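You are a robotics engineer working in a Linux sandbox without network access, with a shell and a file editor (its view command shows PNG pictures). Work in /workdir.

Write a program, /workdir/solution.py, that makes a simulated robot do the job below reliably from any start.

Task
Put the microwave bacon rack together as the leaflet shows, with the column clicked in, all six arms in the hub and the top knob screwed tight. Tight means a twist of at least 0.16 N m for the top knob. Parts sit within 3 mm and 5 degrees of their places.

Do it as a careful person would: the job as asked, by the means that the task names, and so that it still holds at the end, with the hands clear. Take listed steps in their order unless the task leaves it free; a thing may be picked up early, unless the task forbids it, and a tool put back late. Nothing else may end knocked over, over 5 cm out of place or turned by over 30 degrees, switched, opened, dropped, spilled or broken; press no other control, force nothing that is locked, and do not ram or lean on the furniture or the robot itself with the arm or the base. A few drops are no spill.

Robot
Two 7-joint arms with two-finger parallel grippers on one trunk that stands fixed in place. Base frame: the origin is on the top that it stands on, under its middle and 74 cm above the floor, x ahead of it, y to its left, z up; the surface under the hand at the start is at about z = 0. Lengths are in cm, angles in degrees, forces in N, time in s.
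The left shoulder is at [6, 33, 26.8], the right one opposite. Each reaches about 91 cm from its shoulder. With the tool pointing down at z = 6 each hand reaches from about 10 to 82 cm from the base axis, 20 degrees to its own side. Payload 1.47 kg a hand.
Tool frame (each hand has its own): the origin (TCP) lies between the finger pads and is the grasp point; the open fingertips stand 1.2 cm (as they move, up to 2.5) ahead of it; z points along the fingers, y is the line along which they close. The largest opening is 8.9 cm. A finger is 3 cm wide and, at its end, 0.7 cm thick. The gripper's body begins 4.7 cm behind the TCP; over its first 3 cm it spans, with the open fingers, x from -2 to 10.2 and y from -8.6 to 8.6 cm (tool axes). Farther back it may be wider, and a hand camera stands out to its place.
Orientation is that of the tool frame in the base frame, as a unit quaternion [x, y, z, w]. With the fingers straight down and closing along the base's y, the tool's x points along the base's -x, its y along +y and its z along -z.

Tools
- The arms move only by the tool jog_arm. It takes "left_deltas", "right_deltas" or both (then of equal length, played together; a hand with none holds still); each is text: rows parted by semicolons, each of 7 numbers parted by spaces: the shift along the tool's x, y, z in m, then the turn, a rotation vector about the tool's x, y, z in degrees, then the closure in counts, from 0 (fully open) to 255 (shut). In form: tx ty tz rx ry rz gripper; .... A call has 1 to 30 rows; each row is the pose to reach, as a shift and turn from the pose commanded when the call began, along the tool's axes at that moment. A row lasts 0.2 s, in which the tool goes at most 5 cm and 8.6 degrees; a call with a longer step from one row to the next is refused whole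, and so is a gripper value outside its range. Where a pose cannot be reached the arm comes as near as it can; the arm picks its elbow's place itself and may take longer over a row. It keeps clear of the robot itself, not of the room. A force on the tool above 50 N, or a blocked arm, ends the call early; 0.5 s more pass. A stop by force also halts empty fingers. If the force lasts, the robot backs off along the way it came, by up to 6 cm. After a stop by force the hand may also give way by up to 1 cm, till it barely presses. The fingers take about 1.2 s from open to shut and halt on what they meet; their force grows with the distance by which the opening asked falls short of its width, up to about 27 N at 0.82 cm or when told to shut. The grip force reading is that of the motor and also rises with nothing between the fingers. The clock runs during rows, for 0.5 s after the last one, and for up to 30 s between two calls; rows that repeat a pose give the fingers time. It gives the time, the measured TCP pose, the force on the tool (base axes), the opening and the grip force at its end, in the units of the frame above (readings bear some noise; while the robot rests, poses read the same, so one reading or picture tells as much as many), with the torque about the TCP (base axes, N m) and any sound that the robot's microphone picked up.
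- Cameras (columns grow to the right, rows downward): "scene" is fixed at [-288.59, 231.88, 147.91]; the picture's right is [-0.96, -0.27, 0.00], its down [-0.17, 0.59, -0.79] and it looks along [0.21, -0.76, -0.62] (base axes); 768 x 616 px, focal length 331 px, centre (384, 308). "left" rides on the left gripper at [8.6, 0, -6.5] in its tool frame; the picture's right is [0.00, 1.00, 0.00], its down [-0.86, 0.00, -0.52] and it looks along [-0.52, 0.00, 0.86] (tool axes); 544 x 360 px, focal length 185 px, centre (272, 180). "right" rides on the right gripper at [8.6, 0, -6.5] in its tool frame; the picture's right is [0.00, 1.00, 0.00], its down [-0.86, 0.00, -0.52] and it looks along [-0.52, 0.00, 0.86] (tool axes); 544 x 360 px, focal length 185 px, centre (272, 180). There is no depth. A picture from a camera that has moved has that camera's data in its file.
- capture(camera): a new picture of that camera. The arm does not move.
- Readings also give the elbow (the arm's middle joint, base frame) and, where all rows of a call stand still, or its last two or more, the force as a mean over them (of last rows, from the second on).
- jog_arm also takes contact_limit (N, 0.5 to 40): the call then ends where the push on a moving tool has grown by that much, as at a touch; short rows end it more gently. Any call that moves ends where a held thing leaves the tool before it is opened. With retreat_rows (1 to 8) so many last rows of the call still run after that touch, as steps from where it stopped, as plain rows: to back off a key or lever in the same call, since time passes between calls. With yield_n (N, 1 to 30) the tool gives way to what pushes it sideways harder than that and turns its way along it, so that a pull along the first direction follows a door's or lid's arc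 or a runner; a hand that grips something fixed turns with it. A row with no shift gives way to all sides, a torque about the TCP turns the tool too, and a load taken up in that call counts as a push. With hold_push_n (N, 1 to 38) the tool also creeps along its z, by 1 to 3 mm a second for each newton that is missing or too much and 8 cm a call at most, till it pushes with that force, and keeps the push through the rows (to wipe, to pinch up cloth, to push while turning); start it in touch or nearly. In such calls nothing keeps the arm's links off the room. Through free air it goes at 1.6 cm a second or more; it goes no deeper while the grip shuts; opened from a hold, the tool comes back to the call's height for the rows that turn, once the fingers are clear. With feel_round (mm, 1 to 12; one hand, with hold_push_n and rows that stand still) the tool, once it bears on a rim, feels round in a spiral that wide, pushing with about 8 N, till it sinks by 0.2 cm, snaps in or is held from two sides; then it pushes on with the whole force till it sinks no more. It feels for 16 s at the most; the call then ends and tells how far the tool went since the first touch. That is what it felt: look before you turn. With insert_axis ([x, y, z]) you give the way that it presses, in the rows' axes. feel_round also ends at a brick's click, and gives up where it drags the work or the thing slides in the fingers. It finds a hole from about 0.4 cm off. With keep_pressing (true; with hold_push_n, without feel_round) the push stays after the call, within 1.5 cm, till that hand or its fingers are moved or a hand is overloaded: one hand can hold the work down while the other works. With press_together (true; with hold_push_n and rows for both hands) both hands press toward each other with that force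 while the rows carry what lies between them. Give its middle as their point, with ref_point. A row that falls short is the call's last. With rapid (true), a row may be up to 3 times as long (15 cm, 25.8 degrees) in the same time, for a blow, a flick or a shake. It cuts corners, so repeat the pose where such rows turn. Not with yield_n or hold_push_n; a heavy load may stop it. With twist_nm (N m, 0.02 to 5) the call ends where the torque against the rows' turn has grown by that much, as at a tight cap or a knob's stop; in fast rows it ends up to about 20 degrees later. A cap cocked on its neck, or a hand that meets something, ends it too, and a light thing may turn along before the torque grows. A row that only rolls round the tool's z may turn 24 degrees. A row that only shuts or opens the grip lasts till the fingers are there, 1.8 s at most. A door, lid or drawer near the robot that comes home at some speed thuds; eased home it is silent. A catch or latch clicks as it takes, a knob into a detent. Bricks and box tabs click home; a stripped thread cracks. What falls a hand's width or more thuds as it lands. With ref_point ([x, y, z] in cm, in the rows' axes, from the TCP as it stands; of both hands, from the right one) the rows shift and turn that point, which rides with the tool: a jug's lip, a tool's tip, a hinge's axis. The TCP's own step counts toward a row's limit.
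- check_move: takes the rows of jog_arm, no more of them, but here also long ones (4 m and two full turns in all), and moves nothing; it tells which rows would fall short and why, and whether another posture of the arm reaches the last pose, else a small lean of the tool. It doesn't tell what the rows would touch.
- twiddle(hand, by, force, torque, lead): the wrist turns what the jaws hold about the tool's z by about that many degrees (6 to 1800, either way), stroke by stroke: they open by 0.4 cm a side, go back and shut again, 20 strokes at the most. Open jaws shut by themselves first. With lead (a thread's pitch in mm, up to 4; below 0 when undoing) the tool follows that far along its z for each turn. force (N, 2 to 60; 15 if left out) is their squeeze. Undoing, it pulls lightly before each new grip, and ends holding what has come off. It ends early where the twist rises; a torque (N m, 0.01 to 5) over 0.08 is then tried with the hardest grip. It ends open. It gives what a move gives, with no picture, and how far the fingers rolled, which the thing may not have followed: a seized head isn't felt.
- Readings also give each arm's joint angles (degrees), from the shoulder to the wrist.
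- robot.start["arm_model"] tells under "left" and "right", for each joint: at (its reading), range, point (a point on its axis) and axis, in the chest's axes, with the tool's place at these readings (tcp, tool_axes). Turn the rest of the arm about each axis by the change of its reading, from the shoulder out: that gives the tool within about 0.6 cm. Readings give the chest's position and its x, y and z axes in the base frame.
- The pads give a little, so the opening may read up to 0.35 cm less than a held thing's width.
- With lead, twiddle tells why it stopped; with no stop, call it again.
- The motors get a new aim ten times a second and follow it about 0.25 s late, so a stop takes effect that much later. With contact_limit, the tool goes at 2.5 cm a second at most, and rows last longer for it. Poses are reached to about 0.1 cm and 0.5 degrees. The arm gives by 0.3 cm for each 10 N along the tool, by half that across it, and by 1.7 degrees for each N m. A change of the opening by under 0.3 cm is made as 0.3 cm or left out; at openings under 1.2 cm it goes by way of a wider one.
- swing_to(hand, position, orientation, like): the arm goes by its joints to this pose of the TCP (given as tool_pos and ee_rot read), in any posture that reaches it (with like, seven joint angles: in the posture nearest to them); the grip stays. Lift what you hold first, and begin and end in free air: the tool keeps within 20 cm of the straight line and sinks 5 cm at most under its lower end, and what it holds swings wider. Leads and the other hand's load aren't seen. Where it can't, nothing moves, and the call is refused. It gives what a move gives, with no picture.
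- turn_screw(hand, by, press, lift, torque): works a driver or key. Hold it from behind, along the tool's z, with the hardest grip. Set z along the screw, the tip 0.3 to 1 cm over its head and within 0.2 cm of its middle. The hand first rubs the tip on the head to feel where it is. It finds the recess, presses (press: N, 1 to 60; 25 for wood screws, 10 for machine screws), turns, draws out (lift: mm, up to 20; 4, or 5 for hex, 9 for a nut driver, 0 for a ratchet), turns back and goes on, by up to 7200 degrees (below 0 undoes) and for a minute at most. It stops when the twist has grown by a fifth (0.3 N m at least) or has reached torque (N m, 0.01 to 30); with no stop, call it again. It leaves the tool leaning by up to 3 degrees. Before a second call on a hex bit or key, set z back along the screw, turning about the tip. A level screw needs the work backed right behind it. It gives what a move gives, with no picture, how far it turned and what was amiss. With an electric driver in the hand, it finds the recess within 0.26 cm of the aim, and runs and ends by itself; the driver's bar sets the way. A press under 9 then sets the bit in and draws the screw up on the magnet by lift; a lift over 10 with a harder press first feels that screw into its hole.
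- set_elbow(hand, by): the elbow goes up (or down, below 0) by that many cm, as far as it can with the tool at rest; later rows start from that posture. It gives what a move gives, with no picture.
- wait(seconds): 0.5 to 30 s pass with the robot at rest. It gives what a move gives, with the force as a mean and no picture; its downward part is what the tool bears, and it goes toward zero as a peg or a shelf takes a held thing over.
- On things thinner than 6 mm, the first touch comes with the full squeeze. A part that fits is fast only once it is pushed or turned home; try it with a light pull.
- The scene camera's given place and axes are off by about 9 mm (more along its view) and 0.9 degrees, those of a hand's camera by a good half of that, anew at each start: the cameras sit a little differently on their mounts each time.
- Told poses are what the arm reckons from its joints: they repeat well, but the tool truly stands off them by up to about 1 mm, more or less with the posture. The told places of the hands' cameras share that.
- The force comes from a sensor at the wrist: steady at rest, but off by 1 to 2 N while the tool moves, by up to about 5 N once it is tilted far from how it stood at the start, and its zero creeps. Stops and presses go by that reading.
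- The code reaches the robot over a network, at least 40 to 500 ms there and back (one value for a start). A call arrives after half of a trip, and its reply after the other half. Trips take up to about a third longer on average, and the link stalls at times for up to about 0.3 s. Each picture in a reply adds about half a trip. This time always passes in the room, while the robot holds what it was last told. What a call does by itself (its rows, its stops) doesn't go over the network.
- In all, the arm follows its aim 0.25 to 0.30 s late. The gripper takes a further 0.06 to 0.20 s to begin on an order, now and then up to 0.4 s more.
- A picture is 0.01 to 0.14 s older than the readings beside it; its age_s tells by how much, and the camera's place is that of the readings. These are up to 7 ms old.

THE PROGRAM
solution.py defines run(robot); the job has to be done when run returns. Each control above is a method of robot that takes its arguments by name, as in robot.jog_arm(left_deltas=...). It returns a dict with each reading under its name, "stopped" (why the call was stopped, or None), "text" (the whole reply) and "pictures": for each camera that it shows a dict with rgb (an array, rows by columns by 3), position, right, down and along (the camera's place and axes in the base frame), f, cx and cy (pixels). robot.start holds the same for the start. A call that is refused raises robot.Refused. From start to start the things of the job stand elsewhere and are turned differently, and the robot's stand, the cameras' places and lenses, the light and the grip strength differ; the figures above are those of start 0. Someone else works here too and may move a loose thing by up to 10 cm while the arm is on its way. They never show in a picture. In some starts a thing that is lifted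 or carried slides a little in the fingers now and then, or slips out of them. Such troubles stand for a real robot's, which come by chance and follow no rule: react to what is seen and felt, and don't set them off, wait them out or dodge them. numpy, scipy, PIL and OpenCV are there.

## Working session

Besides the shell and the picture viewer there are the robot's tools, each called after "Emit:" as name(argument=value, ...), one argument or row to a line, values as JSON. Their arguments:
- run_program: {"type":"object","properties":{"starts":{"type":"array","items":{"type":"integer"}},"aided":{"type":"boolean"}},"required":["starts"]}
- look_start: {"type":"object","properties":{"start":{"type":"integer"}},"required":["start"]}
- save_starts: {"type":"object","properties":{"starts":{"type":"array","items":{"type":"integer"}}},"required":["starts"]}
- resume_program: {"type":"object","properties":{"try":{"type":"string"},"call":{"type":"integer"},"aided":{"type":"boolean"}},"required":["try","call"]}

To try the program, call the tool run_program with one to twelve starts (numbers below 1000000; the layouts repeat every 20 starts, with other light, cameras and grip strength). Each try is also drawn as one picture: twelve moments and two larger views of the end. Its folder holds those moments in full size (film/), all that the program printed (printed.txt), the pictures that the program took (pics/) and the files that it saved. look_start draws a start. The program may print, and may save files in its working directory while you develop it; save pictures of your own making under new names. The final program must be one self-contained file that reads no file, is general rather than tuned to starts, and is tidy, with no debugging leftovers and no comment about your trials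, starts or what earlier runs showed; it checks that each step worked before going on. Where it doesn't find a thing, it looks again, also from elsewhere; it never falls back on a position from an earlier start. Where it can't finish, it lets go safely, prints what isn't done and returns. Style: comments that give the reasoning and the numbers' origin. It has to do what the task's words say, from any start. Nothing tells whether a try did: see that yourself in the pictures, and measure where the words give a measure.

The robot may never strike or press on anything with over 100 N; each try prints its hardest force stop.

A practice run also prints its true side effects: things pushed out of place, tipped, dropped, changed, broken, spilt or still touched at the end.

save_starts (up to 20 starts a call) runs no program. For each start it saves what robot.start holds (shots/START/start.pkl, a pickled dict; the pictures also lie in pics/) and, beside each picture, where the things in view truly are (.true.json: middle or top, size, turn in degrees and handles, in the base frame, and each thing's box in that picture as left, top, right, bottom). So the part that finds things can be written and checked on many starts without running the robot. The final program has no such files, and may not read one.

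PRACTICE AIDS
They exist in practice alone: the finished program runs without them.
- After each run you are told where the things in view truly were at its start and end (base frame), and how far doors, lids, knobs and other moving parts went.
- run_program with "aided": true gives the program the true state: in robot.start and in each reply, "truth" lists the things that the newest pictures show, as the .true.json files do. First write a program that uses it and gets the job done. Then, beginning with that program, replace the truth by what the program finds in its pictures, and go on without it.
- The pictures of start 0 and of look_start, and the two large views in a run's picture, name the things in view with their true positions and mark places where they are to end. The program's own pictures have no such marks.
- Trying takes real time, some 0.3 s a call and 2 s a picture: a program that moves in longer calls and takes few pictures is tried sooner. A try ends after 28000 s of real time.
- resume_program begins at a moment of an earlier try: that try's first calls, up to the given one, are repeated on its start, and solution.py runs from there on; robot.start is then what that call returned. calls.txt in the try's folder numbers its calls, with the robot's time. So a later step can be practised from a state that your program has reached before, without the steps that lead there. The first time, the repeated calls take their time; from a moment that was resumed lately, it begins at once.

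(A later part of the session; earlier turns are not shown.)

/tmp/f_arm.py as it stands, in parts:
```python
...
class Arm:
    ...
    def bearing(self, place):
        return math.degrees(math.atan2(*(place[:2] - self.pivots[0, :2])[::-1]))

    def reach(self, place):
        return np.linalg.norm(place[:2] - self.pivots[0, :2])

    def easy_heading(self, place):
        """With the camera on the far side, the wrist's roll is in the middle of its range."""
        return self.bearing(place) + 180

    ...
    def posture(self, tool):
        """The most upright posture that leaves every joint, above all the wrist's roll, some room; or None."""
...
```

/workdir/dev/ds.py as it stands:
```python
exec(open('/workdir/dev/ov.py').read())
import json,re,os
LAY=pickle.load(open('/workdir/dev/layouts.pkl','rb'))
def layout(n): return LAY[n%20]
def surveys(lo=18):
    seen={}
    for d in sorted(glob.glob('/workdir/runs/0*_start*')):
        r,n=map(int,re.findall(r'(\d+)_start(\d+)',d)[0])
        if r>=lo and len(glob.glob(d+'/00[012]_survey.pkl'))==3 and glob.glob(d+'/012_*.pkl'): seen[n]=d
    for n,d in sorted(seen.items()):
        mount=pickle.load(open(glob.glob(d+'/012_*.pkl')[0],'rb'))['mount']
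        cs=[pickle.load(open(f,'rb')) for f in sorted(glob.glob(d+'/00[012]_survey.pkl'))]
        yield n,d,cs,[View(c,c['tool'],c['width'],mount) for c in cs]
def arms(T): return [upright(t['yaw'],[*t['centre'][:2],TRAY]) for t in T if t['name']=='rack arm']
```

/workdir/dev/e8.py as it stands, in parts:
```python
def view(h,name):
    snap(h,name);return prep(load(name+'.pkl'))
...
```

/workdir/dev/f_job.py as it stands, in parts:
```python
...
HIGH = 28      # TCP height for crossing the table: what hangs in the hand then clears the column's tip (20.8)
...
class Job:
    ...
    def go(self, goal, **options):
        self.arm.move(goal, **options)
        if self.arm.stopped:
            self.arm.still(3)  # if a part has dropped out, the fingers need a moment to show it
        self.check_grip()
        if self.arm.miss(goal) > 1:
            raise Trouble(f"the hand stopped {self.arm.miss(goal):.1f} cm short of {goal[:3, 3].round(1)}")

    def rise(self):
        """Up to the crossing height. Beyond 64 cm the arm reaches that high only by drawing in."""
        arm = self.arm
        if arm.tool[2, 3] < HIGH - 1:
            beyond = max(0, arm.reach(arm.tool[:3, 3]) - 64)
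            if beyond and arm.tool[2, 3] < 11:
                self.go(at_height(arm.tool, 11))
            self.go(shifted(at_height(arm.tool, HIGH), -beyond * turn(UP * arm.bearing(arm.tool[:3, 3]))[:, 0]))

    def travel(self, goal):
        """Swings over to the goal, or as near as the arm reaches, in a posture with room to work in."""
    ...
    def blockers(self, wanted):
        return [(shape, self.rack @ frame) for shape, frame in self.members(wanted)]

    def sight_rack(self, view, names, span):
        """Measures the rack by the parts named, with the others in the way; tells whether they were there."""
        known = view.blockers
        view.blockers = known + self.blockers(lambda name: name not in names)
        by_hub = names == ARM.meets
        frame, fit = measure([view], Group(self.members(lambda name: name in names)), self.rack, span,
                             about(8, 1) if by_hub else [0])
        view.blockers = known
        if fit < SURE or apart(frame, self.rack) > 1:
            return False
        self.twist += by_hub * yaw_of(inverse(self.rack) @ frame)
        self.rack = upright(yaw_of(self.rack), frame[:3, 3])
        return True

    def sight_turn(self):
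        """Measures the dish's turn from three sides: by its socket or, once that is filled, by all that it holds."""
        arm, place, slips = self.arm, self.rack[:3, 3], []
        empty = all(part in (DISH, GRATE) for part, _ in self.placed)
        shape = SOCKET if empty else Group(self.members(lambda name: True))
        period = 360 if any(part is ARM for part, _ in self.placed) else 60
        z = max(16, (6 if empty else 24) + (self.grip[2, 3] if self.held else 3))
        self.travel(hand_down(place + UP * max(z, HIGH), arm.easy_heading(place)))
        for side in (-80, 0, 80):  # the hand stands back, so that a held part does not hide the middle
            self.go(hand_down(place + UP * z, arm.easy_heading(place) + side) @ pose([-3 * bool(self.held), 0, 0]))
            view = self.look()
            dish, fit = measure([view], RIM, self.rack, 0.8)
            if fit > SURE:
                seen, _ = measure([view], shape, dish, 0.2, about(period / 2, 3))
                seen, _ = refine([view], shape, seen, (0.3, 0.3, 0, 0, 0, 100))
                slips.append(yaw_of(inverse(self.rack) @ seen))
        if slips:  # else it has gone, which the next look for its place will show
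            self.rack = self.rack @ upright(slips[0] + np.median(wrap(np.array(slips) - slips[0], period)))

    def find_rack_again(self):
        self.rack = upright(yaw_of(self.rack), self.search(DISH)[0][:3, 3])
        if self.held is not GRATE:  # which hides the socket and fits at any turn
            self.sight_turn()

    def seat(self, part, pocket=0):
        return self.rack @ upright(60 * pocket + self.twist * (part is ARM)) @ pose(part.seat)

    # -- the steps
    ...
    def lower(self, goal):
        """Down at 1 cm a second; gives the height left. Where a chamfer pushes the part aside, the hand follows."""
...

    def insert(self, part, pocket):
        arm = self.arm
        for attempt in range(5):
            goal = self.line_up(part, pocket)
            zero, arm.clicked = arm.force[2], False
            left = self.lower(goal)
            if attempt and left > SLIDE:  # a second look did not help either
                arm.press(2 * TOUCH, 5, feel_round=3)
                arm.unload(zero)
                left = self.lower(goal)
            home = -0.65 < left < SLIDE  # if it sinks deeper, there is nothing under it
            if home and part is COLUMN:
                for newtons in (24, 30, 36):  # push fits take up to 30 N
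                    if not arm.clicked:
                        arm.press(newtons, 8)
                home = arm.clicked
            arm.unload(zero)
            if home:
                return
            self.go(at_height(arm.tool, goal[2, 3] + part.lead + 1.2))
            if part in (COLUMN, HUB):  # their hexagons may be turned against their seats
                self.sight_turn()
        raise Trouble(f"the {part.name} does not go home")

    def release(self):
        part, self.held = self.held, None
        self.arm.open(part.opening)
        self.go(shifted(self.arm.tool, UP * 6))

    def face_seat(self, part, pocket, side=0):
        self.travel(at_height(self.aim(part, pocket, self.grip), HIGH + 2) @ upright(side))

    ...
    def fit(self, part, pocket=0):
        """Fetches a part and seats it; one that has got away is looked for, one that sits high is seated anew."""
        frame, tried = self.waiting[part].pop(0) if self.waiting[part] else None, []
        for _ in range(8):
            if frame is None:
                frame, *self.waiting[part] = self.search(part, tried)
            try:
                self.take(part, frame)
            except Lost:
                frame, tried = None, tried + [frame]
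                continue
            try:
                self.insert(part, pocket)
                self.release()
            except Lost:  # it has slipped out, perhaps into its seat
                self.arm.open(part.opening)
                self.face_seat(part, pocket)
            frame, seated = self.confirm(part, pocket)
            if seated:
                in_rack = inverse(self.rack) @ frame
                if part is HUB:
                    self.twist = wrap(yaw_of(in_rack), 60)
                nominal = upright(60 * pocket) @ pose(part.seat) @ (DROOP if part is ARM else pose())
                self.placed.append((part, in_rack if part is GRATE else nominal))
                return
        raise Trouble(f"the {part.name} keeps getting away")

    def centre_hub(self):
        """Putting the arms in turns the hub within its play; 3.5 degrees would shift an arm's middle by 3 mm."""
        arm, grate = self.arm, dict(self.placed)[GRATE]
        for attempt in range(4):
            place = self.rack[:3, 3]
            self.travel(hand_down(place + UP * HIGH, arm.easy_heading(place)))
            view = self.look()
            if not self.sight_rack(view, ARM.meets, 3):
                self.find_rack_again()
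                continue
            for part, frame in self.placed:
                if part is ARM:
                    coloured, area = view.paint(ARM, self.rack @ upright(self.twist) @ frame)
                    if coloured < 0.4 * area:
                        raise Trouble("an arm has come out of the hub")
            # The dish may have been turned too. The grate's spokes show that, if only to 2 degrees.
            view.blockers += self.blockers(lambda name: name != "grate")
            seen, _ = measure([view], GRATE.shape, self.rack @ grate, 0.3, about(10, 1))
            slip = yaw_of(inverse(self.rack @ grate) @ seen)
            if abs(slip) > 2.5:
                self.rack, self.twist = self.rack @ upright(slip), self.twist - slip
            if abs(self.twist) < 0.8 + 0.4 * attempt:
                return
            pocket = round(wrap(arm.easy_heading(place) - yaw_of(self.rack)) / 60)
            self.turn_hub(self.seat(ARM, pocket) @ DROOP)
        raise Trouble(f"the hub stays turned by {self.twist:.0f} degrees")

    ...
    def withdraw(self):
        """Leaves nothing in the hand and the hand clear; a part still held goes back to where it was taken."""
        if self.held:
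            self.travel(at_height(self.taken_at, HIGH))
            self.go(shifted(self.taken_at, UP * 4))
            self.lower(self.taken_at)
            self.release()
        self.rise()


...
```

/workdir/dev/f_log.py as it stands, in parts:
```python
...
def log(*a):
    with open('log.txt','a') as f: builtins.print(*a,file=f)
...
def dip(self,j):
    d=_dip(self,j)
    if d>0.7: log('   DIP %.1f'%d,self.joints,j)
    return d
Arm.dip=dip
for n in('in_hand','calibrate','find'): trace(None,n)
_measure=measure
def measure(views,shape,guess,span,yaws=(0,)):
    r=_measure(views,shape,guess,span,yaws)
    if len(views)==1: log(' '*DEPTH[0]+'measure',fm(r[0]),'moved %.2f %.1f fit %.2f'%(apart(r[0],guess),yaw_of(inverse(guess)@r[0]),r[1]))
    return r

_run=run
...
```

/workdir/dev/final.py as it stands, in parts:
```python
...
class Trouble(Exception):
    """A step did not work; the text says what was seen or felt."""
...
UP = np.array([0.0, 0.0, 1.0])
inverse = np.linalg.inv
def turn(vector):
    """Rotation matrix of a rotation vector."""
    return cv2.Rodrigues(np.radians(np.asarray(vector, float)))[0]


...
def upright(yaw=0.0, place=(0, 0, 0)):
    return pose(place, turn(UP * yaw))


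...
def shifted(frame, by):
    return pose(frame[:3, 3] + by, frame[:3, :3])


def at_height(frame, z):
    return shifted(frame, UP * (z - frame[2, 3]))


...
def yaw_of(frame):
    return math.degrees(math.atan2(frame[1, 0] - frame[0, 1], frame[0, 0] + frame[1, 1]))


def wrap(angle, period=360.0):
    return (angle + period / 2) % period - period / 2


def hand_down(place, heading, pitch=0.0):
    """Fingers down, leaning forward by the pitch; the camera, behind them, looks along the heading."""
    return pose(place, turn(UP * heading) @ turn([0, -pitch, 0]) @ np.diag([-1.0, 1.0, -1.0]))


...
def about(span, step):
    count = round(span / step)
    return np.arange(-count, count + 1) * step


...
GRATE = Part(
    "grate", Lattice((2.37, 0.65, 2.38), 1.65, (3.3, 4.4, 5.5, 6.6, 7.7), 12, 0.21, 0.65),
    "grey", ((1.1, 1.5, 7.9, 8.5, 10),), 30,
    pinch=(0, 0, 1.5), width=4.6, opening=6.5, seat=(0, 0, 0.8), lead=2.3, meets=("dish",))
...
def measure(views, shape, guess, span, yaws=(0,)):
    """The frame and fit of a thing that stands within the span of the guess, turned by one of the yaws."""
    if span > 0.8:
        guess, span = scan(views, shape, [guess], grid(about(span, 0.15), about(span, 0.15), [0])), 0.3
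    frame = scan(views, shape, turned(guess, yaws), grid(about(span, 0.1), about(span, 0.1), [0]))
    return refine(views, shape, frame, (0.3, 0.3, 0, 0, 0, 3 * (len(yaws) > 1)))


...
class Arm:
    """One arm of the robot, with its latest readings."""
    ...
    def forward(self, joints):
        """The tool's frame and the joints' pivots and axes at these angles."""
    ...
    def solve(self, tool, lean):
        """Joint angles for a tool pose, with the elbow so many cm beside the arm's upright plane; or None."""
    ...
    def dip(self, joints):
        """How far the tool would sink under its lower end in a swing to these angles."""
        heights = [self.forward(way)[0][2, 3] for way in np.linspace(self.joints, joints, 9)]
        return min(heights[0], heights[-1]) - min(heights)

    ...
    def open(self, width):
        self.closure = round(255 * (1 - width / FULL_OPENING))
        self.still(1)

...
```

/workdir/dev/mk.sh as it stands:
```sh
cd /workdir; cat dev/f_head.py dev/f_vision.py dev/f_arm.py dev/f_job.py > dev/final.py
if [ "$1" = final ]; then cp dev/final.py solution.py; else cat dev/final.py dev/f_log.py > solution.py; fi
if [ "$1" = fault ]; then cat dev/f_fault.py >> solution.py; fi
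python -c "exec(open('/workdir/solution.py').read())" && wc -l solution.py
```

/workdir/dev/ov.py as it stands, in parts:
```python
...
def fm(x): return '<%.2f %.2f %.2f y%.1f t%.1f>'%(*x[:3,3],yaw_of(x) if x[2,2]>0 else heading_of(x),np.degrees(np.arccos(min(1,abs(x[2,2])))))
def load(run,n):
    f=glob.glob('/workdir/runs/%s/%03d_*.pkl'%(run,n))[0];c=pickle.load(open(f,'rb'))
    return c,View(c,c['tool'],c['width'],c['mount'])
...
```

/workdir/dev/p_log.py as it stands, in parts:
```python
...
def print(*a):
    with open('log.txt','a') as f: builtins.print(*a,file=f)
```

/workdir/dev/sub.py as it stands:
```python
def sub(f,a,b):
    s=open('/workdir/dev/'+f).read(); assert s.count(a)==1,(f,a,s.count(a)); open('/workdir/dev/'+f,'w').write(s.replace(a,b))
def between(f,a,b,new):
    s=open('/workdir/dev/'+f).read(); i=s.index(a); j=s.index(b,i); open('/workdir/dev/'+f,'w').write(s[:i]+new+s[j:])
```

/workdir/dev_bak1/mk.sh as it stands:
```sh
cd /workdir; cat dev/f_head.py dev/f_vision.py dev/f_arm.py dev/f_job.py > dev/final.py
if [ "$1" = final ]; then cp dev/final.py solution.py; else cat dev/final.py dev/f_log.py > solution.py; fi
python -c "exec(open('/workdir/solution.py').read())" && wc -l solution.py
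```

```bash
cd /workdir && export OMP_NUM_THREADS=1 OPENBLAS_NUM_THREADS=1; python - <<'E'
import sys;sys.path.insert(0,'/workdir/dev')
from sub import *
sub('f_job.py','''            self.rack = self.rack @ upright(slips[0] + np.median(wrap(np.array(slips) - slips[0], period)))
''','''            self.rack = self.rack @ upright(slips[0] + np.median(wrap(np.array(slips) - slips[0], period)))
            if self.placed[-1][0] is GRATE:  # from now on its spokes serve as the mark of the dish's turn
                self.placed[-1] = GRATE, self.sight_grate(view)

    def sight_grate(self, view):
        """The grate's frame in the rack."""
        view.blockers += self.blockers(lambda name: name != "grate")
        seen, _ = measure([view], GRATE.shape, self.rack @ dict(self.placed)[GRATE], 0.3, about(15, 1))
        return inverse(self.rack) @ seen
''')
between('f_job.py','''            view.blockers += self.blockers(lambda name: name != "grate")
            seen, _ = measure([view], GRATE.shape, self.rack @ grate''','            if abs(slip) > 2.5','''            slip = yaw_of(inverse(dict(self.placed)[GRATE]) @ self.sight_grate(view))
''')
sub('f_job.py','arm, grate = self.arm, dict(self.placed)[GRATE]\n','arm = self.arm\n')
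sub('f_job.py','''    def insert(self, part, pocket):
        arm = self.arm
        for attempt in range(5):''','''    def insert(self, part, pocket):
        """Tells whether the held part has gone home."""
        arm = self.arm
        for attempt in range(4):''')
sub('f_job.py','''            if home:
                return
''','''            if home:
                return True
''')
sub('f_job.py','''        raise Trouble(f"the {part.name} does not go home")
''','''        return False
''')
sub('f_job.py','''    def face_seat(self''','''    def put_back(self):
        self.travel(at_height(self.taken_at, HIGH))
        self.go(shifted(self.taken_at, UP * 4))
        self.lower(self.taken_at)
        self.release()

    def face_seat(self''')
sub('f_job.py','''                self.insert(part, pocket)
                self.release()
''','''                if not self.insert(part, pocket):
                    self.put_back()  # it may sit badly in the fingers, so it is taken anew
                    continue
                self.release()
''')
sub('f_job.py','''            self.travel(at_height(self.taken_at, HIGH))
            self.go(shifted(self.taken_at, UP * 4))
            self.lower(self.taken_at)
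            self.release()
        self.rise()''','''            self.put_back()
        self.rise()''')
sub('f_job.py','raise Trouble(f"the {part.name} keeps getting away")','raise Trouble(f"the {part.name} keeps getting away or does not go home")')
E
sh dev/mk.sh fault; grep -n "thud\|left the tool" runs/029_start*/log.txt | cut -c1-150; grep -n -B3 -A1 'thud' runs/029_start2/log.txt | head; grep -n 'swing_to\|jog' runs/029_start2/calls.txt | sed -n 88,102p
```

```text
1370 solution.py
runs/029_start2/log.txt:106:   TEXT heard: thud
runs/029_start2/log.txt:107:   TEXT stopped (left hand): the held thing left the tool; the commanded pose is now the measured one
103-  pic 36
104-  measure <30.53 39.63 0.45 y29.6 t0.0> moved 0.01 -0.4 fit 0.88
105- take (hub <30.50 39.71 0.45 y30.1 t0.0>)  -> None <30.48 39.65 5.28 y-165.1 t0.2> F[0. 0. 0.] T0.00 w2.66 
106:   TEXT heard: thud
107-   TEXT stopped (left hand): the held thing left the tool; the commanded pose is now the measured one
121:121 171.1 s jog_arm
122:122 172.3 s jog_arm
124:124 173.8 s jog_arm
125:125 175.3 s swing_to
126:126 176.3 s jog_arm
127:127 177.5 s jog_arm
129:129 179.6 s jog_arm
131:131 182.5 s jog_arm
132:132 183.5 s jog_arm
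133:133 184.5 s jog_arm
134:134 185.5 s jog_arm
135:135 186.5 s jog_arm
136:136 187.9 s jog_arm
138:138 190.1 s jog_arm
139:139 191.8 s swing_to
```

Emit:
run_program(
  starts=[21,22,23,34],
  aided=true,
)

```text
start 21: the program ran to its end; ended at 762 s after 494 calls; force stops 0; side effects: none; picture: runs/030_start21/film.png
truly, at the start (base frame, cm): drip dish middle [33.2, 19.9, 1.5], turned -81.0 degrees; round grate middle [31.1, 53.7, 1.7], turned -90.0 degrees; rack hub middle [25.5, 39.7, 2.2], turned -90.0 degrees; rack arm middle [36.7, -18.5, 2.1], turned -81.0 degrees; rack arm middle [32.8, -19.2, 2.1], turned -81.0 degrees; rack arm middle [28.8, -19.8, 2.1], turned -81.0 degrees; rack arm middle [24.9, -20.4, 2.1], turned -81.0 degrees; splatter shield middle [24.5, -6.0, 2.5], turned -81.0 degrees; rack column middle [36.0, 39.0, 10.4], turned -90.0 degrees; bacon rack leaflet middle [56.4, 31.5, 13.3], turned -90.0 degrees; second bacon rack tray middle [25.3, -10.6, 1.0], turned -81.0 degrees
truly, at the end (base frame, cm): drip dish middle [33.3, 19.9, 1.5], turned -81.0 degrees; round grate middle [33.2, 19.8, 2.0], turned -171.0 degrees; rack hub middle [33.3, 19.8, 15.8], turned -141.0 degrees; rack arm middle [37.9, 18.1, 16.0], turned -21.0 degrees; rack arm middle [34.1, 15.0, 16.0], turned -81.0 degrees; rack arm middle [32.5, 24.7, 16.0], turned 99.0 degrees; rack arm middle [29.5, 16.7, 16.0], turned -141.0 degrees; rack arm middle [37.1, 22.9, 16.0], turned 39.0 degrees; rack arm middle [28.7, 21.6, 16.0], turned 159.0 degrees; splatter shield middle [33.3, 19.8, 17.6], turned -42.0 degrees; rack column middle [33.3, 19.9, 10.8], turned -141.0 degrees; top knob middle [33.3, 19.9, 21.1], turned 168.0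 degrees; bacon rack leaflet middle [56.4, 31.5, 13.3], turned -90.0 degrees; first bacon rack tray middle [27.4, 48.5, 1.3], turned -90.0 degrees; second bacon rack tray middle [25.3, -10.6, 1.0], turned -81.0 degrees
The rack is together and the knob is tight.
VERDICT gra 0.14/0.0/t0 col 0.00/0.0/t0 hub 0.10/0.0/t0 shi 0.10/0.0/t0 kno 0.00/0.0/t0 | 6 arms off 0.12 tilt 3 | hub yaw [0.0]

start 22: the program ran to its end; ended at 825 s after 505 calls; force stops 0; side effects: none; picture: runs/030_start22/film.png
truly, at the start (base frame, cm): drip dish middle [36.5, 19.9, 1.5], turned 0.0 degrees; round grate middle [36.1, 53.7, 1.7], turned -90.0 degrees; rack hub middle [30.5, 39.7, 2.2], turned -90.0 degrees; rack arm middle [42.9, -18.7, 2.1], turned -94.0 degrees; rack arm middle [38.9, -18.5, 2.1], turned -94.0 degrees; rack arm middle [35.0, -18.2, 2.1], turned -94.0 degrees; rack arm middle [31.0, -18.0, 2.1], turned -94.0 degrees; rack arm middle [27.0, -17.7, 2.1], turned -94.0 degrees; rack arm middle [23.0, -17.5, 2.1], turned -94.0 degrees; splatter shield middle [33.9, -3.8, 2.5], turned -94.0 degrees; rack column middle [41.0, 39.0, 10.4], turned -90.0 degrees; bacon rack leaflet middle [60.8, 20.7, 13.3], turned -89.0 degrees; second bacon rack tray middle [33.6, -8.4, 1.0], turned -94.0 degrees; first bacon rack tray middle [32.5, 48.5, 1.3], turned -90.0 degrees
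truly, at the end (base frame, cm): drip dish middle [36.6, 19.8, 1.5], turned 0.0 degrees; round grate middle [36.5, 19.9, 2.0], turned -149.0 degrees; rack hub middle [36.6, 19.9, 15.8], turned -120.0 degrees; rack arm middle [39.1, 15.6, 16.0], turned -60.0 degrees; rack arm middle [31.7, 19.9, 16.0], turned -180.0 degrees; rack arm middle [41.5, 19.8, 16.0], turned 0.0 degrees; rack arm middle [39.1, 24.1, 16.0], turned 60.0 degrees; rack arm middle [34.2, 24.1, 16.0], turned 120.0 degrees; rack arm middle [34.2, 15.6, 16.0], turned -120.0 degrees; splatter shield middle [36.6, 19.8, 17.6], turned -64.0 degrees; rack column middle [36.6, 19.8, 10.8], turned -120.0 degrees; top knob middle [36.6, 19.8, 21.1], turned -173.0 degrees; bacon rack leaflet middle [60.8, 20.7, 13.3], turned -89.0 degrees; first bacon rack tray middle [32.3, 48.4, 1.3], turned -90.0 degrees; second bacon rack tray middle [33.6, -8.4, 1.0], turned -94.0 degrees
The rack is together and the knob is tight.
VERDICT gra 0.14/0.0/t0 col 0.00/0.0/t0 hub 0.10/0.0/t0 shi 0.00/0.0/t0 kno 0.00/0.0/t0 | 6 arms off 0.10 tilt 3 | hub yaw [0.0]

start 23: the program ran to its end; ended at 346 s after 239 calls; force stops 0; side effects: none; picture: runs/030_start23/film.png
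truly, at the start (base frame, cm): drip dish middle [31.5, 20.4, 1.5], turned -82.0 degrees; round grate middle [30.5, 53.4, 1.6], turned -91.0 degrees; rack hub middle [24.7, 39.5, 2.2], turned -91.0 degrees; rack arm middle [38.2, -17.7, 2.1], turned -82.0 degrees; rack arm middle [34.2, -18.3, 2.1], turned -82.0 degrees; rack arm middle [30.3, -18.9, 2.1], turned -82.0 degrees; splatter shield middle [26.2, -5.0, 2.5], turned -82.0 degrees; rack column middle [35.2, 38.7, 10.4], turned -91.0 degrees; bacon rack leaflet middle [54.9, 23.5, 13.3], turned -87.0 degrees; second bacon rack tray middle [26.9, -9.6, 1.0], turned -82.0 degrees; first bacon rack tray middle [26.8, 48.3, 1.3], turned -91.0 degrees
truly, at the end (base frame, cm): drip dish middle [31.5, 20.4, 1.5], turned -82.0 degrees; round grate middle [31.4, 20.4, 2.0], turned -143.0 degrees; rack arm middle [34.2, -18.3, 2.1], turned -82.0 degrees; rack arm middle [30.3, -18.9, 2.1], turned -82.0 degrees; rack arm middle [18.6, -20.6, 2.1], turned -82.0 degrees; splatter shield middle [26.2, -5.0, 2.5], turned -82.0 degrees; rack column middle [31.5, 20.4, 10.8], turned -141.0 degrees; second bacon rack tray middle [26.9, -9.6, 1.0], turned -82.0 degrees
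Stopped: it found no way there; nothing moved. Not done: arm 4, arm 5, arm 6, centring the hub, the shield, the knob, tightening the knob.
VERDICT gra 0.10/0.0/t0 col 0.00/0.0/t0 hub 0.00/0.0/t0 shi 25.95/-15.1/t0 | 4 arms off 41.11 tilt 3 | hub yaw [0.0]

start 34: the program ran to its end; ended at 1173 s after 620 calls; force stops 0; side effects: none; picture: runs/030_start34/film.png
truly, at the start (base frame, cm): drip dish middle [29.6, 19.3, 1.5], turned 159.0 degrees; round grate middle [35.8, 53.3, 1.6], turned -88.0 degrees; rack hub middle [30.6, 39.1, 2.2], turned -88.0 degrees; rack arm middle [44.2, -21.6, 2.1], turned -88.0 degrees; rack arm middle [40.2, -21.8, 2.1], turned -88.0 degrees; rack arm middle [36.2, -21.9, 2.1], turned -88.0 degrees; rack arm middle [32.2, -22.1, 2.1], turned -88.0 degrees; rack arm middle [28.2, -22.2, 2.1], turned -88.0 degrees; rack arm middle [24.2, -22.4, 2.1], turned -88.0 degrees; splatter shield middle [33.6, -7.7, 2.5], turned -88.0 degrees; rack column middle [41.2, 38.7, 10.4], turned -88.0 degrees; bacon rack leaflet middle [58.7, 26.3, 13.3], turned -85.0 degrees; second bacon rack tray middle [33.8, -12.3, 1.0], turned -88.0 degrees; first bacon rack tray middle [32.4, 48.0, 1.3], turned -88.0 degrees
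truly, at the end (base frame, cm): drip dish middle [29.6, 19.3, 1.5], turned 159.0 degrees; round grate middle [29.6, 19.3, 2.0], turned -141.0 degrees; rack hub middle [29.6, 19.3, 15.8], turned -141.0 degrees; rack arm middle [28.8, 24.2, 16.0], turned 99.0 degrees; rack arm middle [25.8, 16.2, 16.0], turned -141.0 degrees; rack arm middle [25.0, 21.1, 16.0], turned 159.0 degrees; rack arm middle [30.4, 14.5, 16.0], turned -81.0 degrees; rack arm middle [34.2, 17.6, 16.0], turned -21.0 degrees; rack arm middle [33.4, 22.4, 16.0], turned 39.0 degrees; splatter shield middle [29.6, 19.4, 17.6], turned -63.0 degrees; rack column middle [29.6, 19.3, 10.8], turned -141.0 degrees; top knob middle [29.6, 19.3, 21.1], turned 178.0 degrees; bacon rack leaflet middle [58.7, 26.3, 13.3], turned -85.0 degrees; first bacon rack tray middle [32.4, 48.0, 1.3], turned -88.0 degrees; second bacon rack tray middle [33.8, -12.3, 1.0], turned -88.0 degrees
The rack is together and the knob is tight.
VERDICT gra 0.00/0.0/t0 col 0.00/0.0/t0 hub 0.00/0.0/t0 shi 0.10/0.0/t0 kno 0.00/0.0/t0 | 6 arms off 0.07 tilt 3 | hub yaw [0.0]
```

```bash
cd /workdir && tail -22 runs/030_start23/log.txt | cut -c1-220; tail -5 runs/030_start23/calls.txt; grep -c DIP runs/02[4-9]*/log.txt runs/030*/log.txt | grep -v ':0' | tr '\n' ' '
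```

```text
  press (6.00 4)  -> None <30.94 23.91 19.68 y98.6 t0.9> F[-0.4  0.2 -0.1] T0.00 w0.99 
 lower (<30.90 23.86 18.76 y98.8 t1.0>)  -> -0.12 <30.94 23.90 18.64 y98.6 t0.9> F[-0.5  0.1  0.6] T-0.02 w0.99 STOP
  pic 46
  measure <31.44 20.34 0.00 y38.8 t0.0> moved 0.02 -0.4 fit 0.78
 inspect (arm 1)  -> (<30.77 25.14 14.25 y98.4 t3.0> -0.01) twist -0.7
>fit (arm 4)
   DIP 4.1 [  22.9  -43.    -1.5  141.2   -1.6   81.6 -119.5] [137.16  33.03 -79.22  92.21  32.72  82.28 152.86]
  pic 47
  measure <18.41 -20.78 0.45 y-81.5 t0.0> moved 0.14 0.7 fit 0.93
  pic 48
  measure <18.56 -20.78 0.45 y-81.2 t0.0> moved 0.15 0.3 fit 0.97
  measure <18.56 -20.78 0.45 y-81.2 t0.0> moved 0.00 0.0 fit 0.97
  measure <18.54 -20.67 0.45 y98.8 t0.0> moved 0.12 0.0 fit 0.95
  pic 49
  measure <18.57 -20.81 0.45 y-81.5 t0.0> moved 0.04 -0.0 fit 0.78
 take (arm <18.27 -20.74 0.45 y-82.2 t0.0>)  -> None <18.34 -19.38 4.89 y-81.5 t0.2> F[-0.3 -0.3  0.5] T0.01 w0.99 
   DIP 4.3 [135.4  29.6 -75.2  92.5  29.1  80.4 155.5] [ 31.89 -34.26   0.   139.12   0.14  75.04 130.24]
 !line_up Refused('it found no way there; nothing moved')
!fit Refused('it found no way there; nothing moved')
>withdraw ()
 lower (<18.34 -19.38 4.89 y-81.5 t0.2>)  -> -0.01 <18.53 -19.34 4.88 y-81.5 t0.2> F[-0.2 -0.4  0.5] T0.00 w0.99 STOP
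VERDICT gra 0.10/0.0/t0 col 0.00/0.0/t0 hub 0.00/0.0/t0 shi 25.95/-15.1/t0 | 4 arms off 41.11 tilt 3 | hub yaw [0.0]
234 337.2 s jog_arm
235 342.2 s jog_arm
236 343.4 s jog_arm
237 344.6 s jog_arm
238 346.3 s jog_arm
runs/024_start23/log.txt:5 runs/024_start25/log.txt:5 runs/024_start32/log.txt:2 runs/024_start36/log.txt:3 runs/025_start37/log.txt:1 runs/025_start39/log.txt:2 runs/025_start41/log.txt:5 runs/025_start43/log.txt:4 runs/025_start45/log.txt:4 runs/025_start46/log.txt:4 runs/025_start48/log.txt:3 runs/025_start49/log.txt:1 runs/026_start43/log.txt:3 runs/027_start43/log.txt:2 runs/027_start52/log.txt:2 runs/027_start56/log.txt:4 runs/027_start59/log.txt:2 runs/028_start43/log.txt:3 runs/028_start56/log.txt:4 runs/028_start59/log.txt:2 runs/028_start61/log.txt:6 runs/028_start63/log.txt:5 runs/028_start65/log.txt:6 runs/028_start66/log.txt:4 runs/028_start68/log.txt:3 runs/029_start1/log.txt:5 runs/029_start19/log.txt:2 runs/029_start3/log.txt:6 runs/029_start6/log.txt:3 runs/030_start21/log.txt:5 runs/030_start23/log.txt:5 
```

```bash
cd /workdir && tail -24 runs/030_start23/calls.txt; export OMP_NUM_THREADS=1; python - <<'E'
exec(open('/workdir/dev/ov.py').read())
class R: start=pickle.load(open('/workdir/shots/3/start.pkl','rb'))
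a=Arm(R,'left');print(a.limits.T)
j=np.array([135.4,29.6,-75.2,92.5,29.1,80.4,155.5]);t=a.forward(j)[0];print(fm(t),a.forward(j)[1][3])
s=a.solve(t,0);print(s,a.forward(s)[1][3])
a.joints=j;g=np.r_[s[:6],j[6]];print(fm(a.forward(g)[0]),a.dip(g))
for w in np.linspace(j,g,7): print(fm(a.forward(w)[0]))
for lean in(0,4,-4,8,-8,12,-12,16,-16): print(lean,a.solve(t,lean))
E
```

```text
215 308.4 s capture
216 309.8 s swing_to
217 315.9 s swing_to
218 318.3 s swing_to
219 319.4 s jog_arm
220 320.2 s jog_arm
221 320.3 s capture
222 322.4 s jog_arm
223 322.5 s capture
224 325.3 s jog_arm
225 326.3 s jog_arm
226 327.4 s jog_arm
227 328.4 s jog_arm
228 329.4 s jog_arm
229 330.9 s jog_arm
230 331.0 s capture
231 333.2 s jog_arm
232 334.3 s swing_to
233 335.3 s jog_arm
234 337.2 s jog_arm
235 342.2 s jog_arm
236 343.4 s jog_arm
237 344.6 s jog_arm
238 346.3 s jog_arm
[[-175. -116. -175.   -3. -175.  -95. -175.]
 [ 175.  118.  175.  181.  175.  178.  175.]]
<18.32 -19.43 28.03 y-81.6 t0.2> [-1.58 18.39 51.61]
[ 76.76  11.69  -0.03  93.92   0.1   74.19 175.1 ] [ 8.54 22.2  54.42]
<18.32 -19.43 28.02 y-101.2 t0.2> 4.884373772796124
<18.32 -19.43 28.03 y-81.6 t0.2>
<19.04 -18.95 25.14 y-83.7 t3.7>
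<19.26 -18.65 23.53 y-86.5 t6.1>
<19.18 -18.58 23.14 y-89.8 t6.8>
<18.96 -18.74 23.87 y-93.4 t5.9>
<18.67 -19.06 25.57 y-97.3 t3.6>
<18.32 -19.43 28.02 y-101.2 t0.2>
0 [ 76.76  11.69  -0.03  93.92   0.1   74.19 175.1 ]
4 [  39.96   15.16   42.33   93.72  -10.43   74.98 -177.62]
-4 [113.5   15.18 -42.35  93.7   10.62  75.01 167.82]
8 [  23.12   22.95   65.28   93.13  -21.23   77.47 -170.31]
-8 [130.37  22.97 -65.33  93.12  21.43  77.53 160.52]
12 [  16.66   33.05   79.15   92.16  -32.73   82.06 -162.88]
-12 [136.8   33.09 -79.19  92.15  32.92  82.15 153.1 ]
16 [-164.65  -46.21  -88.91   90.72  -46.24   90.06 -154.97]
-16 [-41.91 -46.25  88.87  90.7   46.42  90.19 145.21]
```

```bash
cd /workdir && export OMP_NUM_THREADS=1 OPENBLAS_NUM_THREADS=1; python - <<'E'
import sys;sys.path.insert(0,'/workdir/dev')
from sub import *
between('f_arm.py','    def swing_level','    def send','''    def lean(self, joints):
        _, pivots, _ = self.forward(joints)
        return (pivots[3] - pivots[0]) @ turn(UP * self.bearing(pivots[5]))[:, 1]

    def swing_level(self, joints, tool=None, halvings=3):
        """Where the elbow's lean changes, a swing may dip by 5 cm or be refused; then it is made in two halves."""
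        place = (self.tool + self.forward(joints)[0])[:3, 3] / 2
        half = self.solve(hand_down(place, self.easy_heading(place)), (self.lean(self.joints) + self.lean(joints)) / 2)
        if half is None or not halvings:
            return self.swing(joints, tool)
        if self.dip(joints) < 1:
            with suppress(self.robot.Refused):
                return self.swing(joints, tool)
        half[6] = (self.joints[6] + joints[6]) / 2
        self.swing_level(half, None, halvings - 1)
        self.swing_level(joints, tool, halvings - 1)

''')
E
sh dev/mk.sh; cat > dev/s22.py <<'E'
exec(open('/workdir/dev/ds.py').read())
class R:
    start=pickle.load(open('/workdir/shots/3/start.pkl','rb'))
    class Refused(Exception): pass
a=Arm(R,'left');LOG=[]
def swing(j,tool=None):
    j=np.array(j);LOG.append((a.dip(j),np.abs(j-a.joints).max(),max(np.degrees(np.arccos(-a.forward(w)[0][2,2].clip(-1,1))) for w in np.linspace(a.joints,j,9)),a.joints,j));a.joints=j;a.tool=a.forward(j)[0]
a.swing=swing
rng=np.random.default_rng(0);N=[];D=[]
for k in range(300):
    p=hand_down([rng.uniform(16,44),rng.uniform(-24,-12),28],rng.uniform(-103,-80));q=hand_down([rng.uniform(19,41),rng.uniform(14,29),28],rng.uniform(-180,180))
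    while a.reach(p[:3,3])>64: p=shifted(p,[-.5,1,0])
    j,g=a.posture(p),a.posture(q)
    if j is None or g is None: print('none',fm(p),fm(q),j,g);continue
    if k%2: j,g=g,j
    a.joints,a.tool=j,a.forward(j)[0];LOG.clear();a.swing_level(g)
    N.append(len(LOG));D.append([max(l[i] for l in LOG) for i in range(3)])
    if D[-1][0]>1.5: print(round(a.lean(j)),round(a.lean(g)),j.round(),g.round(),[(round(l[0],1)) for l in LOG])
print(np.bincount(N),np.percentile(D,[50,90,100],axis=0))
E
python dev/s22.py | tail -20
```

```text
1342 solution.py
-7 0 [122.  26. -61.  88.  23.  79. 153.] [ 17. -36.   0. 140.   0.  76. -67.] [np.float64(0.0), np.float64(2.9), np.float64(0.1), np.float64(0.0)]
0 -11 [  27.  -50.    0.  148.    0.   82. -152.] [128.  39. -75.  82.  38.  87. 151.] [np.float64(0.0), np.float64(0.0), np.float64(4.0), np.float64(0.0)]
0 -4 [ 16. -25.   0. 132.   0.  73.  97.] [141.   9. -73. 105.   9.  73. 158.] [np.float64(0.0), np.float64(0.0), np.float64(0.1), np.float64(2.0)]
-4 0 [147.   9. -77. 105.   9.  73. 152.] [  8. -39.   0. 142.   0.  77. -99.] [np.float64(2.3), np.float64(0.1), np.float64(0.0), np.float64(0.0)]
-11 0 [131.  38. -75.  84.  37.  86. 152.] [  9. -39.   0. 142.   0.  77. -79.] [np.float64(0.0), np.float64(4.8), np.float64(0.0), np.float64(0.0)]
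-4 0 [126.  12. -53.  99.  10.  74. 157.] [ 23. -24.   0. 132.   0.  72. -98.] [np.float64(0.0), np.float64(2.5), np.float64(0.0), np.float64(0.0)]
-11 0 [132.  38. -76.  85.  36.  85. 152.] [ 28. -51.   0. 148.   0.  83.  48.] [np.float64(0.0), np.float64(4.5), np.float64(0.0), np.float64(0.0)]
-8 0 [153.  18. -85. 104.  19.  75. 158.] [ 28. -17.   0. 126.   0.  71. -39.] [np.float64(4.4), np.float64(0.0), np.float64(0.0), np.float64(0.0)]
-8 0 [133.  22. -68.  95.  21.  77. 155.] [ 11. -27.   0. 134.   0.  73.   0.] [np.float64(0.0), np.float64(4.4), np.float64(0.0), np.float64(0.0)]
0 -4 [ 26. -20.   0. 128.   0.  72. -34.] [111.  12. -54.  99.  10.  74. 152.] [np.float64(0.0), np.float64(0.1), np.float64(1.7), np.float64(0.0)]
0 -11 [ 28. -67.   0. 154.   0.  93. 110.] [149.  29. -88. 101.  29.  79. 155.] [np.float64(0.0), np.float64(0.0), np.float64(0.0), np.float64(6.3)]
-11 0 [130.  37. -76.  86.  36.  85. 152.] [ 22. -30.   0. 136.   0.  74.  11.] [np.float64(0.0), np.float64(4.1), np.float64(0.0), np.float64(0.0)]
-8 0 [151.  18. -88. 106.  19.  75. 155.] [ 11. -34.   0. 139.   0.  75. 120.] [np.float64(4.9), np.float64(0.0), np.float64(0.0), np.float64(0.0)]
0 -8 [ 15. -57.   0. 151.   0.  86.  70.] [141.  20. -75. 100.  20.  76. 154.] [np.float64(0.0), np.float64(0.0), np.float64(0.0), np.float64(3.6)]
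-4 14 [144.   9. -76. 105.   9.  73. 153.] [  50.  -48.  -24.  144.  -17.   82. -153.] [np.float64(2.5), np.float64(0.0), np.float64(0.0), np.float64(0.0)]
-8 -4 [156.  18. -88. 105.  19.  75. 155.] [ -9. -28.  15. 134.   7.  73. 154.] [np.float64(4.7), np.float64(0.0), np.float64(0.0), np.float64(0.0)]
-4 0 [145.   9. -73. 105.   9.  73. 153.] [ 28. -32.   0. 137.   0.  74. -29.] [np.float64(2.0), np.float64(0.1), np.float64(0.0), np.float64(0.0)]
[  0 259   0   0  41] [[  0.   148.39   0.  ]
 [  2.03 273.8   13.8 ]
 [  6.34 314.54  25.91]]
```

```bash
cd /workdir && export OMP_NUM_THREADS=1 OPENBLAS_NUM_THREADS=1; python - <<'E'
import sys;sys.path.insert(0,'/workdir/dev')
from sub import *
between('f_arm.py','    def lean(self','    def send','''    def swing_level(self, joints, tool=None, halvings=3):
        """Where the elbow's lean changes, a swing may dip by 5 cm or be refused; then it is made in two halves."""
        if not halvings:
            return self.swing(joints, tool)
        if self.dip(joints) < 1:
            with suppress(self.robot.Refused):
                return self.swing(joints, tool)
        half, middle = (self.joints + joints) / 2, (self.tool + self.forward(joints)[0])[:3, 3] / 2
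        for _ in range(10):  # the nearest posture with the tool upright in the middle of the straight line
            now, pivots, axes = self.forward(half)
            error = np.r_[(middle - now[:3, 3]) / 30, np.cross(now[:3, 2], -UP)]
            half += np.degrees(0.5 * np.linalg.pinv(np.c_[np.cross(axes, now[:3, 3] - pivots) / 30, axes].T) @ error)
        self.swing_level(half, None, halvings - 1)
        self.swing_level(joints, tool, halvings - 1)

''')
E
sh dev/mk.sh; sed -i 's/LOG.append((a.dip(j),/LOG.append((a.dip(j),/; s/^    if D\[-1\]\[0\]>1.5.*/    if D[-1][0]>1 or max(np.abs(l[4]).max() for l in LOG)>170: print(j.round(),g.round(),[(round(l[0],1)) for l in LOG])/' dev/s22.py; python dev/s22.py | tail -20
```

```text
1340 solution.py
[156.  18. -89. 106.  19.  75. 156.] [ 18. -60.   0. 152.   0.  88.  39.] [np.float64(2.6), np.float64(0.1), np.float64(0.0), np.float64(0.0)]
[152.  18. -84. 104.  19.  75. 154.] [ 31. -68.   0. 154.   0.  94.  37.] [np.float64(2.0), np.float64(0.2), np.float64(0.0), np.float64(0.0)]
[ 13. -48.   0. 147.   0.  81.  44.] [144.   9. -76. 105.   9.  73. 155.] [np.float64(0.0), np.float64(0.0), np.float64(0.2), np.float64(1.1)]
[126.  11. -60. 101.  10.  73. 156.] [ 31. -27.   0. 134.   0.  73. 158.] [np.float64(0.7), np.float64(0.1), np.float64(0.0)]
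[ 34. -44.   0. 145.   0.  79. 134.] [153.  18. -86. 105.  19.  75. 158.] [np.float64(0.0), np.float64(0.0), np.float64(0.2), np.float64(1.6)]
[154.  18. -85. 104.  19.  75. 156.] [  18.  -38.    0.  141.    0.   77. -131.] [np.float64(1.7), np.float64(0.2), np.float64(0.0), np.float64(0.0)]
[ 28. -62.  10. 152.   9.  90. 153.] [128.  23. -66.  94.  21.  78. 159.] [np.float64(0.0), np.float64(0.0), np.float64(0.3), np.float64(0.6)]
[147.   9. -77. 105.   9.  73. 152.] [  8. -39.   0. 142.   0.  77. -99.] [np.float64(1.1), np.float64(0.2), np.float64(0.0), np.float64(0.0)]
[153.  18. -85. 104.  19.  75. 158.] [ 28. -17.   0. 126.   0.  71. -39.] [np.float64(1.1), np.float64(0.2), np.float64(0.1), np.float64(0.0)]
[ 28. -67.   0. 154.   0.  93. 110.] [149.  29. -88. 101.  29.  79. 155.] [np.float64(0.0), np.float64(0.0), np.float64(0.3), np.float64(2.1)]
[139.  10. -71. 104.   9.  73. 157.] [-31. -32.  43. 129.  22.  77. 156.] [np.float64(0.7), np.float64(0.1), np.float64(0.0), np.float64(0.0)]
[151.  18. -88. 106.  19.  75. 155.] [ 11. -34.   0. 139.   0.  75. 120.] [np.float64(2.1), np.float64(0.2), np.float64(0.0), np.float64(0.0)]
[ 15. -57.   0. 151.   0.  86.  70.] [141.  20. -75. 100.  20.  76. 154.] [np.float64(0.0), np.float64(0.0), np.float64(0.3), np.float64(1.2)]
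[156.  18. -88. 105.  19.  75. 155.] [ -9. -28.  15. 134.   7.  73. 154.] [np.float64(2.2), np.float64(0.2), np.float64(0.0), np.float64(0.0)]
[  0 259   0   9  32] [[  0.   133.23   0.  ]
 [  0.65 273.8    8.44]
 [  2.59 314.54  25.91]]
```

```bash
cd /workdir && export OMP_NUM_THREADS=1 OPENBLAS_NUM_THREADS=1; python - <<'E'
import sys;sys.path.insert(0,'/workdir/dev')
from sub import *
between('f_arm.py','            error = np.r_[(middle','        self.swing_level(half','''            error = np.r_[(middle - now[:3, 3]) / 30, np.cross(now[:3, 2], -UP)[:2]]
            jacobian = np.c_[np.cross(axes, now[:3, 3] - pivots) / 30, axes[:, :2]].T
            half += np.degrees(0.5 * np.linalg.pinv(jacobian) @ error)
''')
sub('f_log.py',"""    if d>0.7: log('   DIP %.1f'%d,self.joints,j)
""","""    if d>1: log('   DIP %.1f'%d,self.joints.round(),j.round())
""")
sub('f_log.py',"Arm.dip=dip\n","""Arm.dip=dip
_swing=Arm.swing
def swing(self,j,t=None):
    try: _swing(self,j,t)
    except self.robot.Refused as e: log('!swing',e,self.joints.round(),np.round(j));raise
    if np.abs(self.joints-j).max()>12: log('!posture',self.joints.round(),np.round(j))
Arm.swing=swing
""")
E
sh dev/mk.sh; python dev/s22.py | tail -5
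```

```text
1347 solution.py
[ 15. -57.   0. 151.   0.  86.  70.] [141.  20. -75. 100.  20.  76. 154.] [np.float64(0.0), np.float64(0.0), np.float64(0.3), np.float64(1.0)]
[156.  18. -88. 105.  19.  75. 155.] [ -9. -28.  15. 134.   7.  73. 154.] [np.float64(2.0), np.float64(0.2), np.float64(0.0), np.float64(0.0)]
[  0 259   0  10  31] [[  0.   128.93   0.  ]
 [  0.6  273.8    8.44]
 [  2.38 314.54  25.91]]
```

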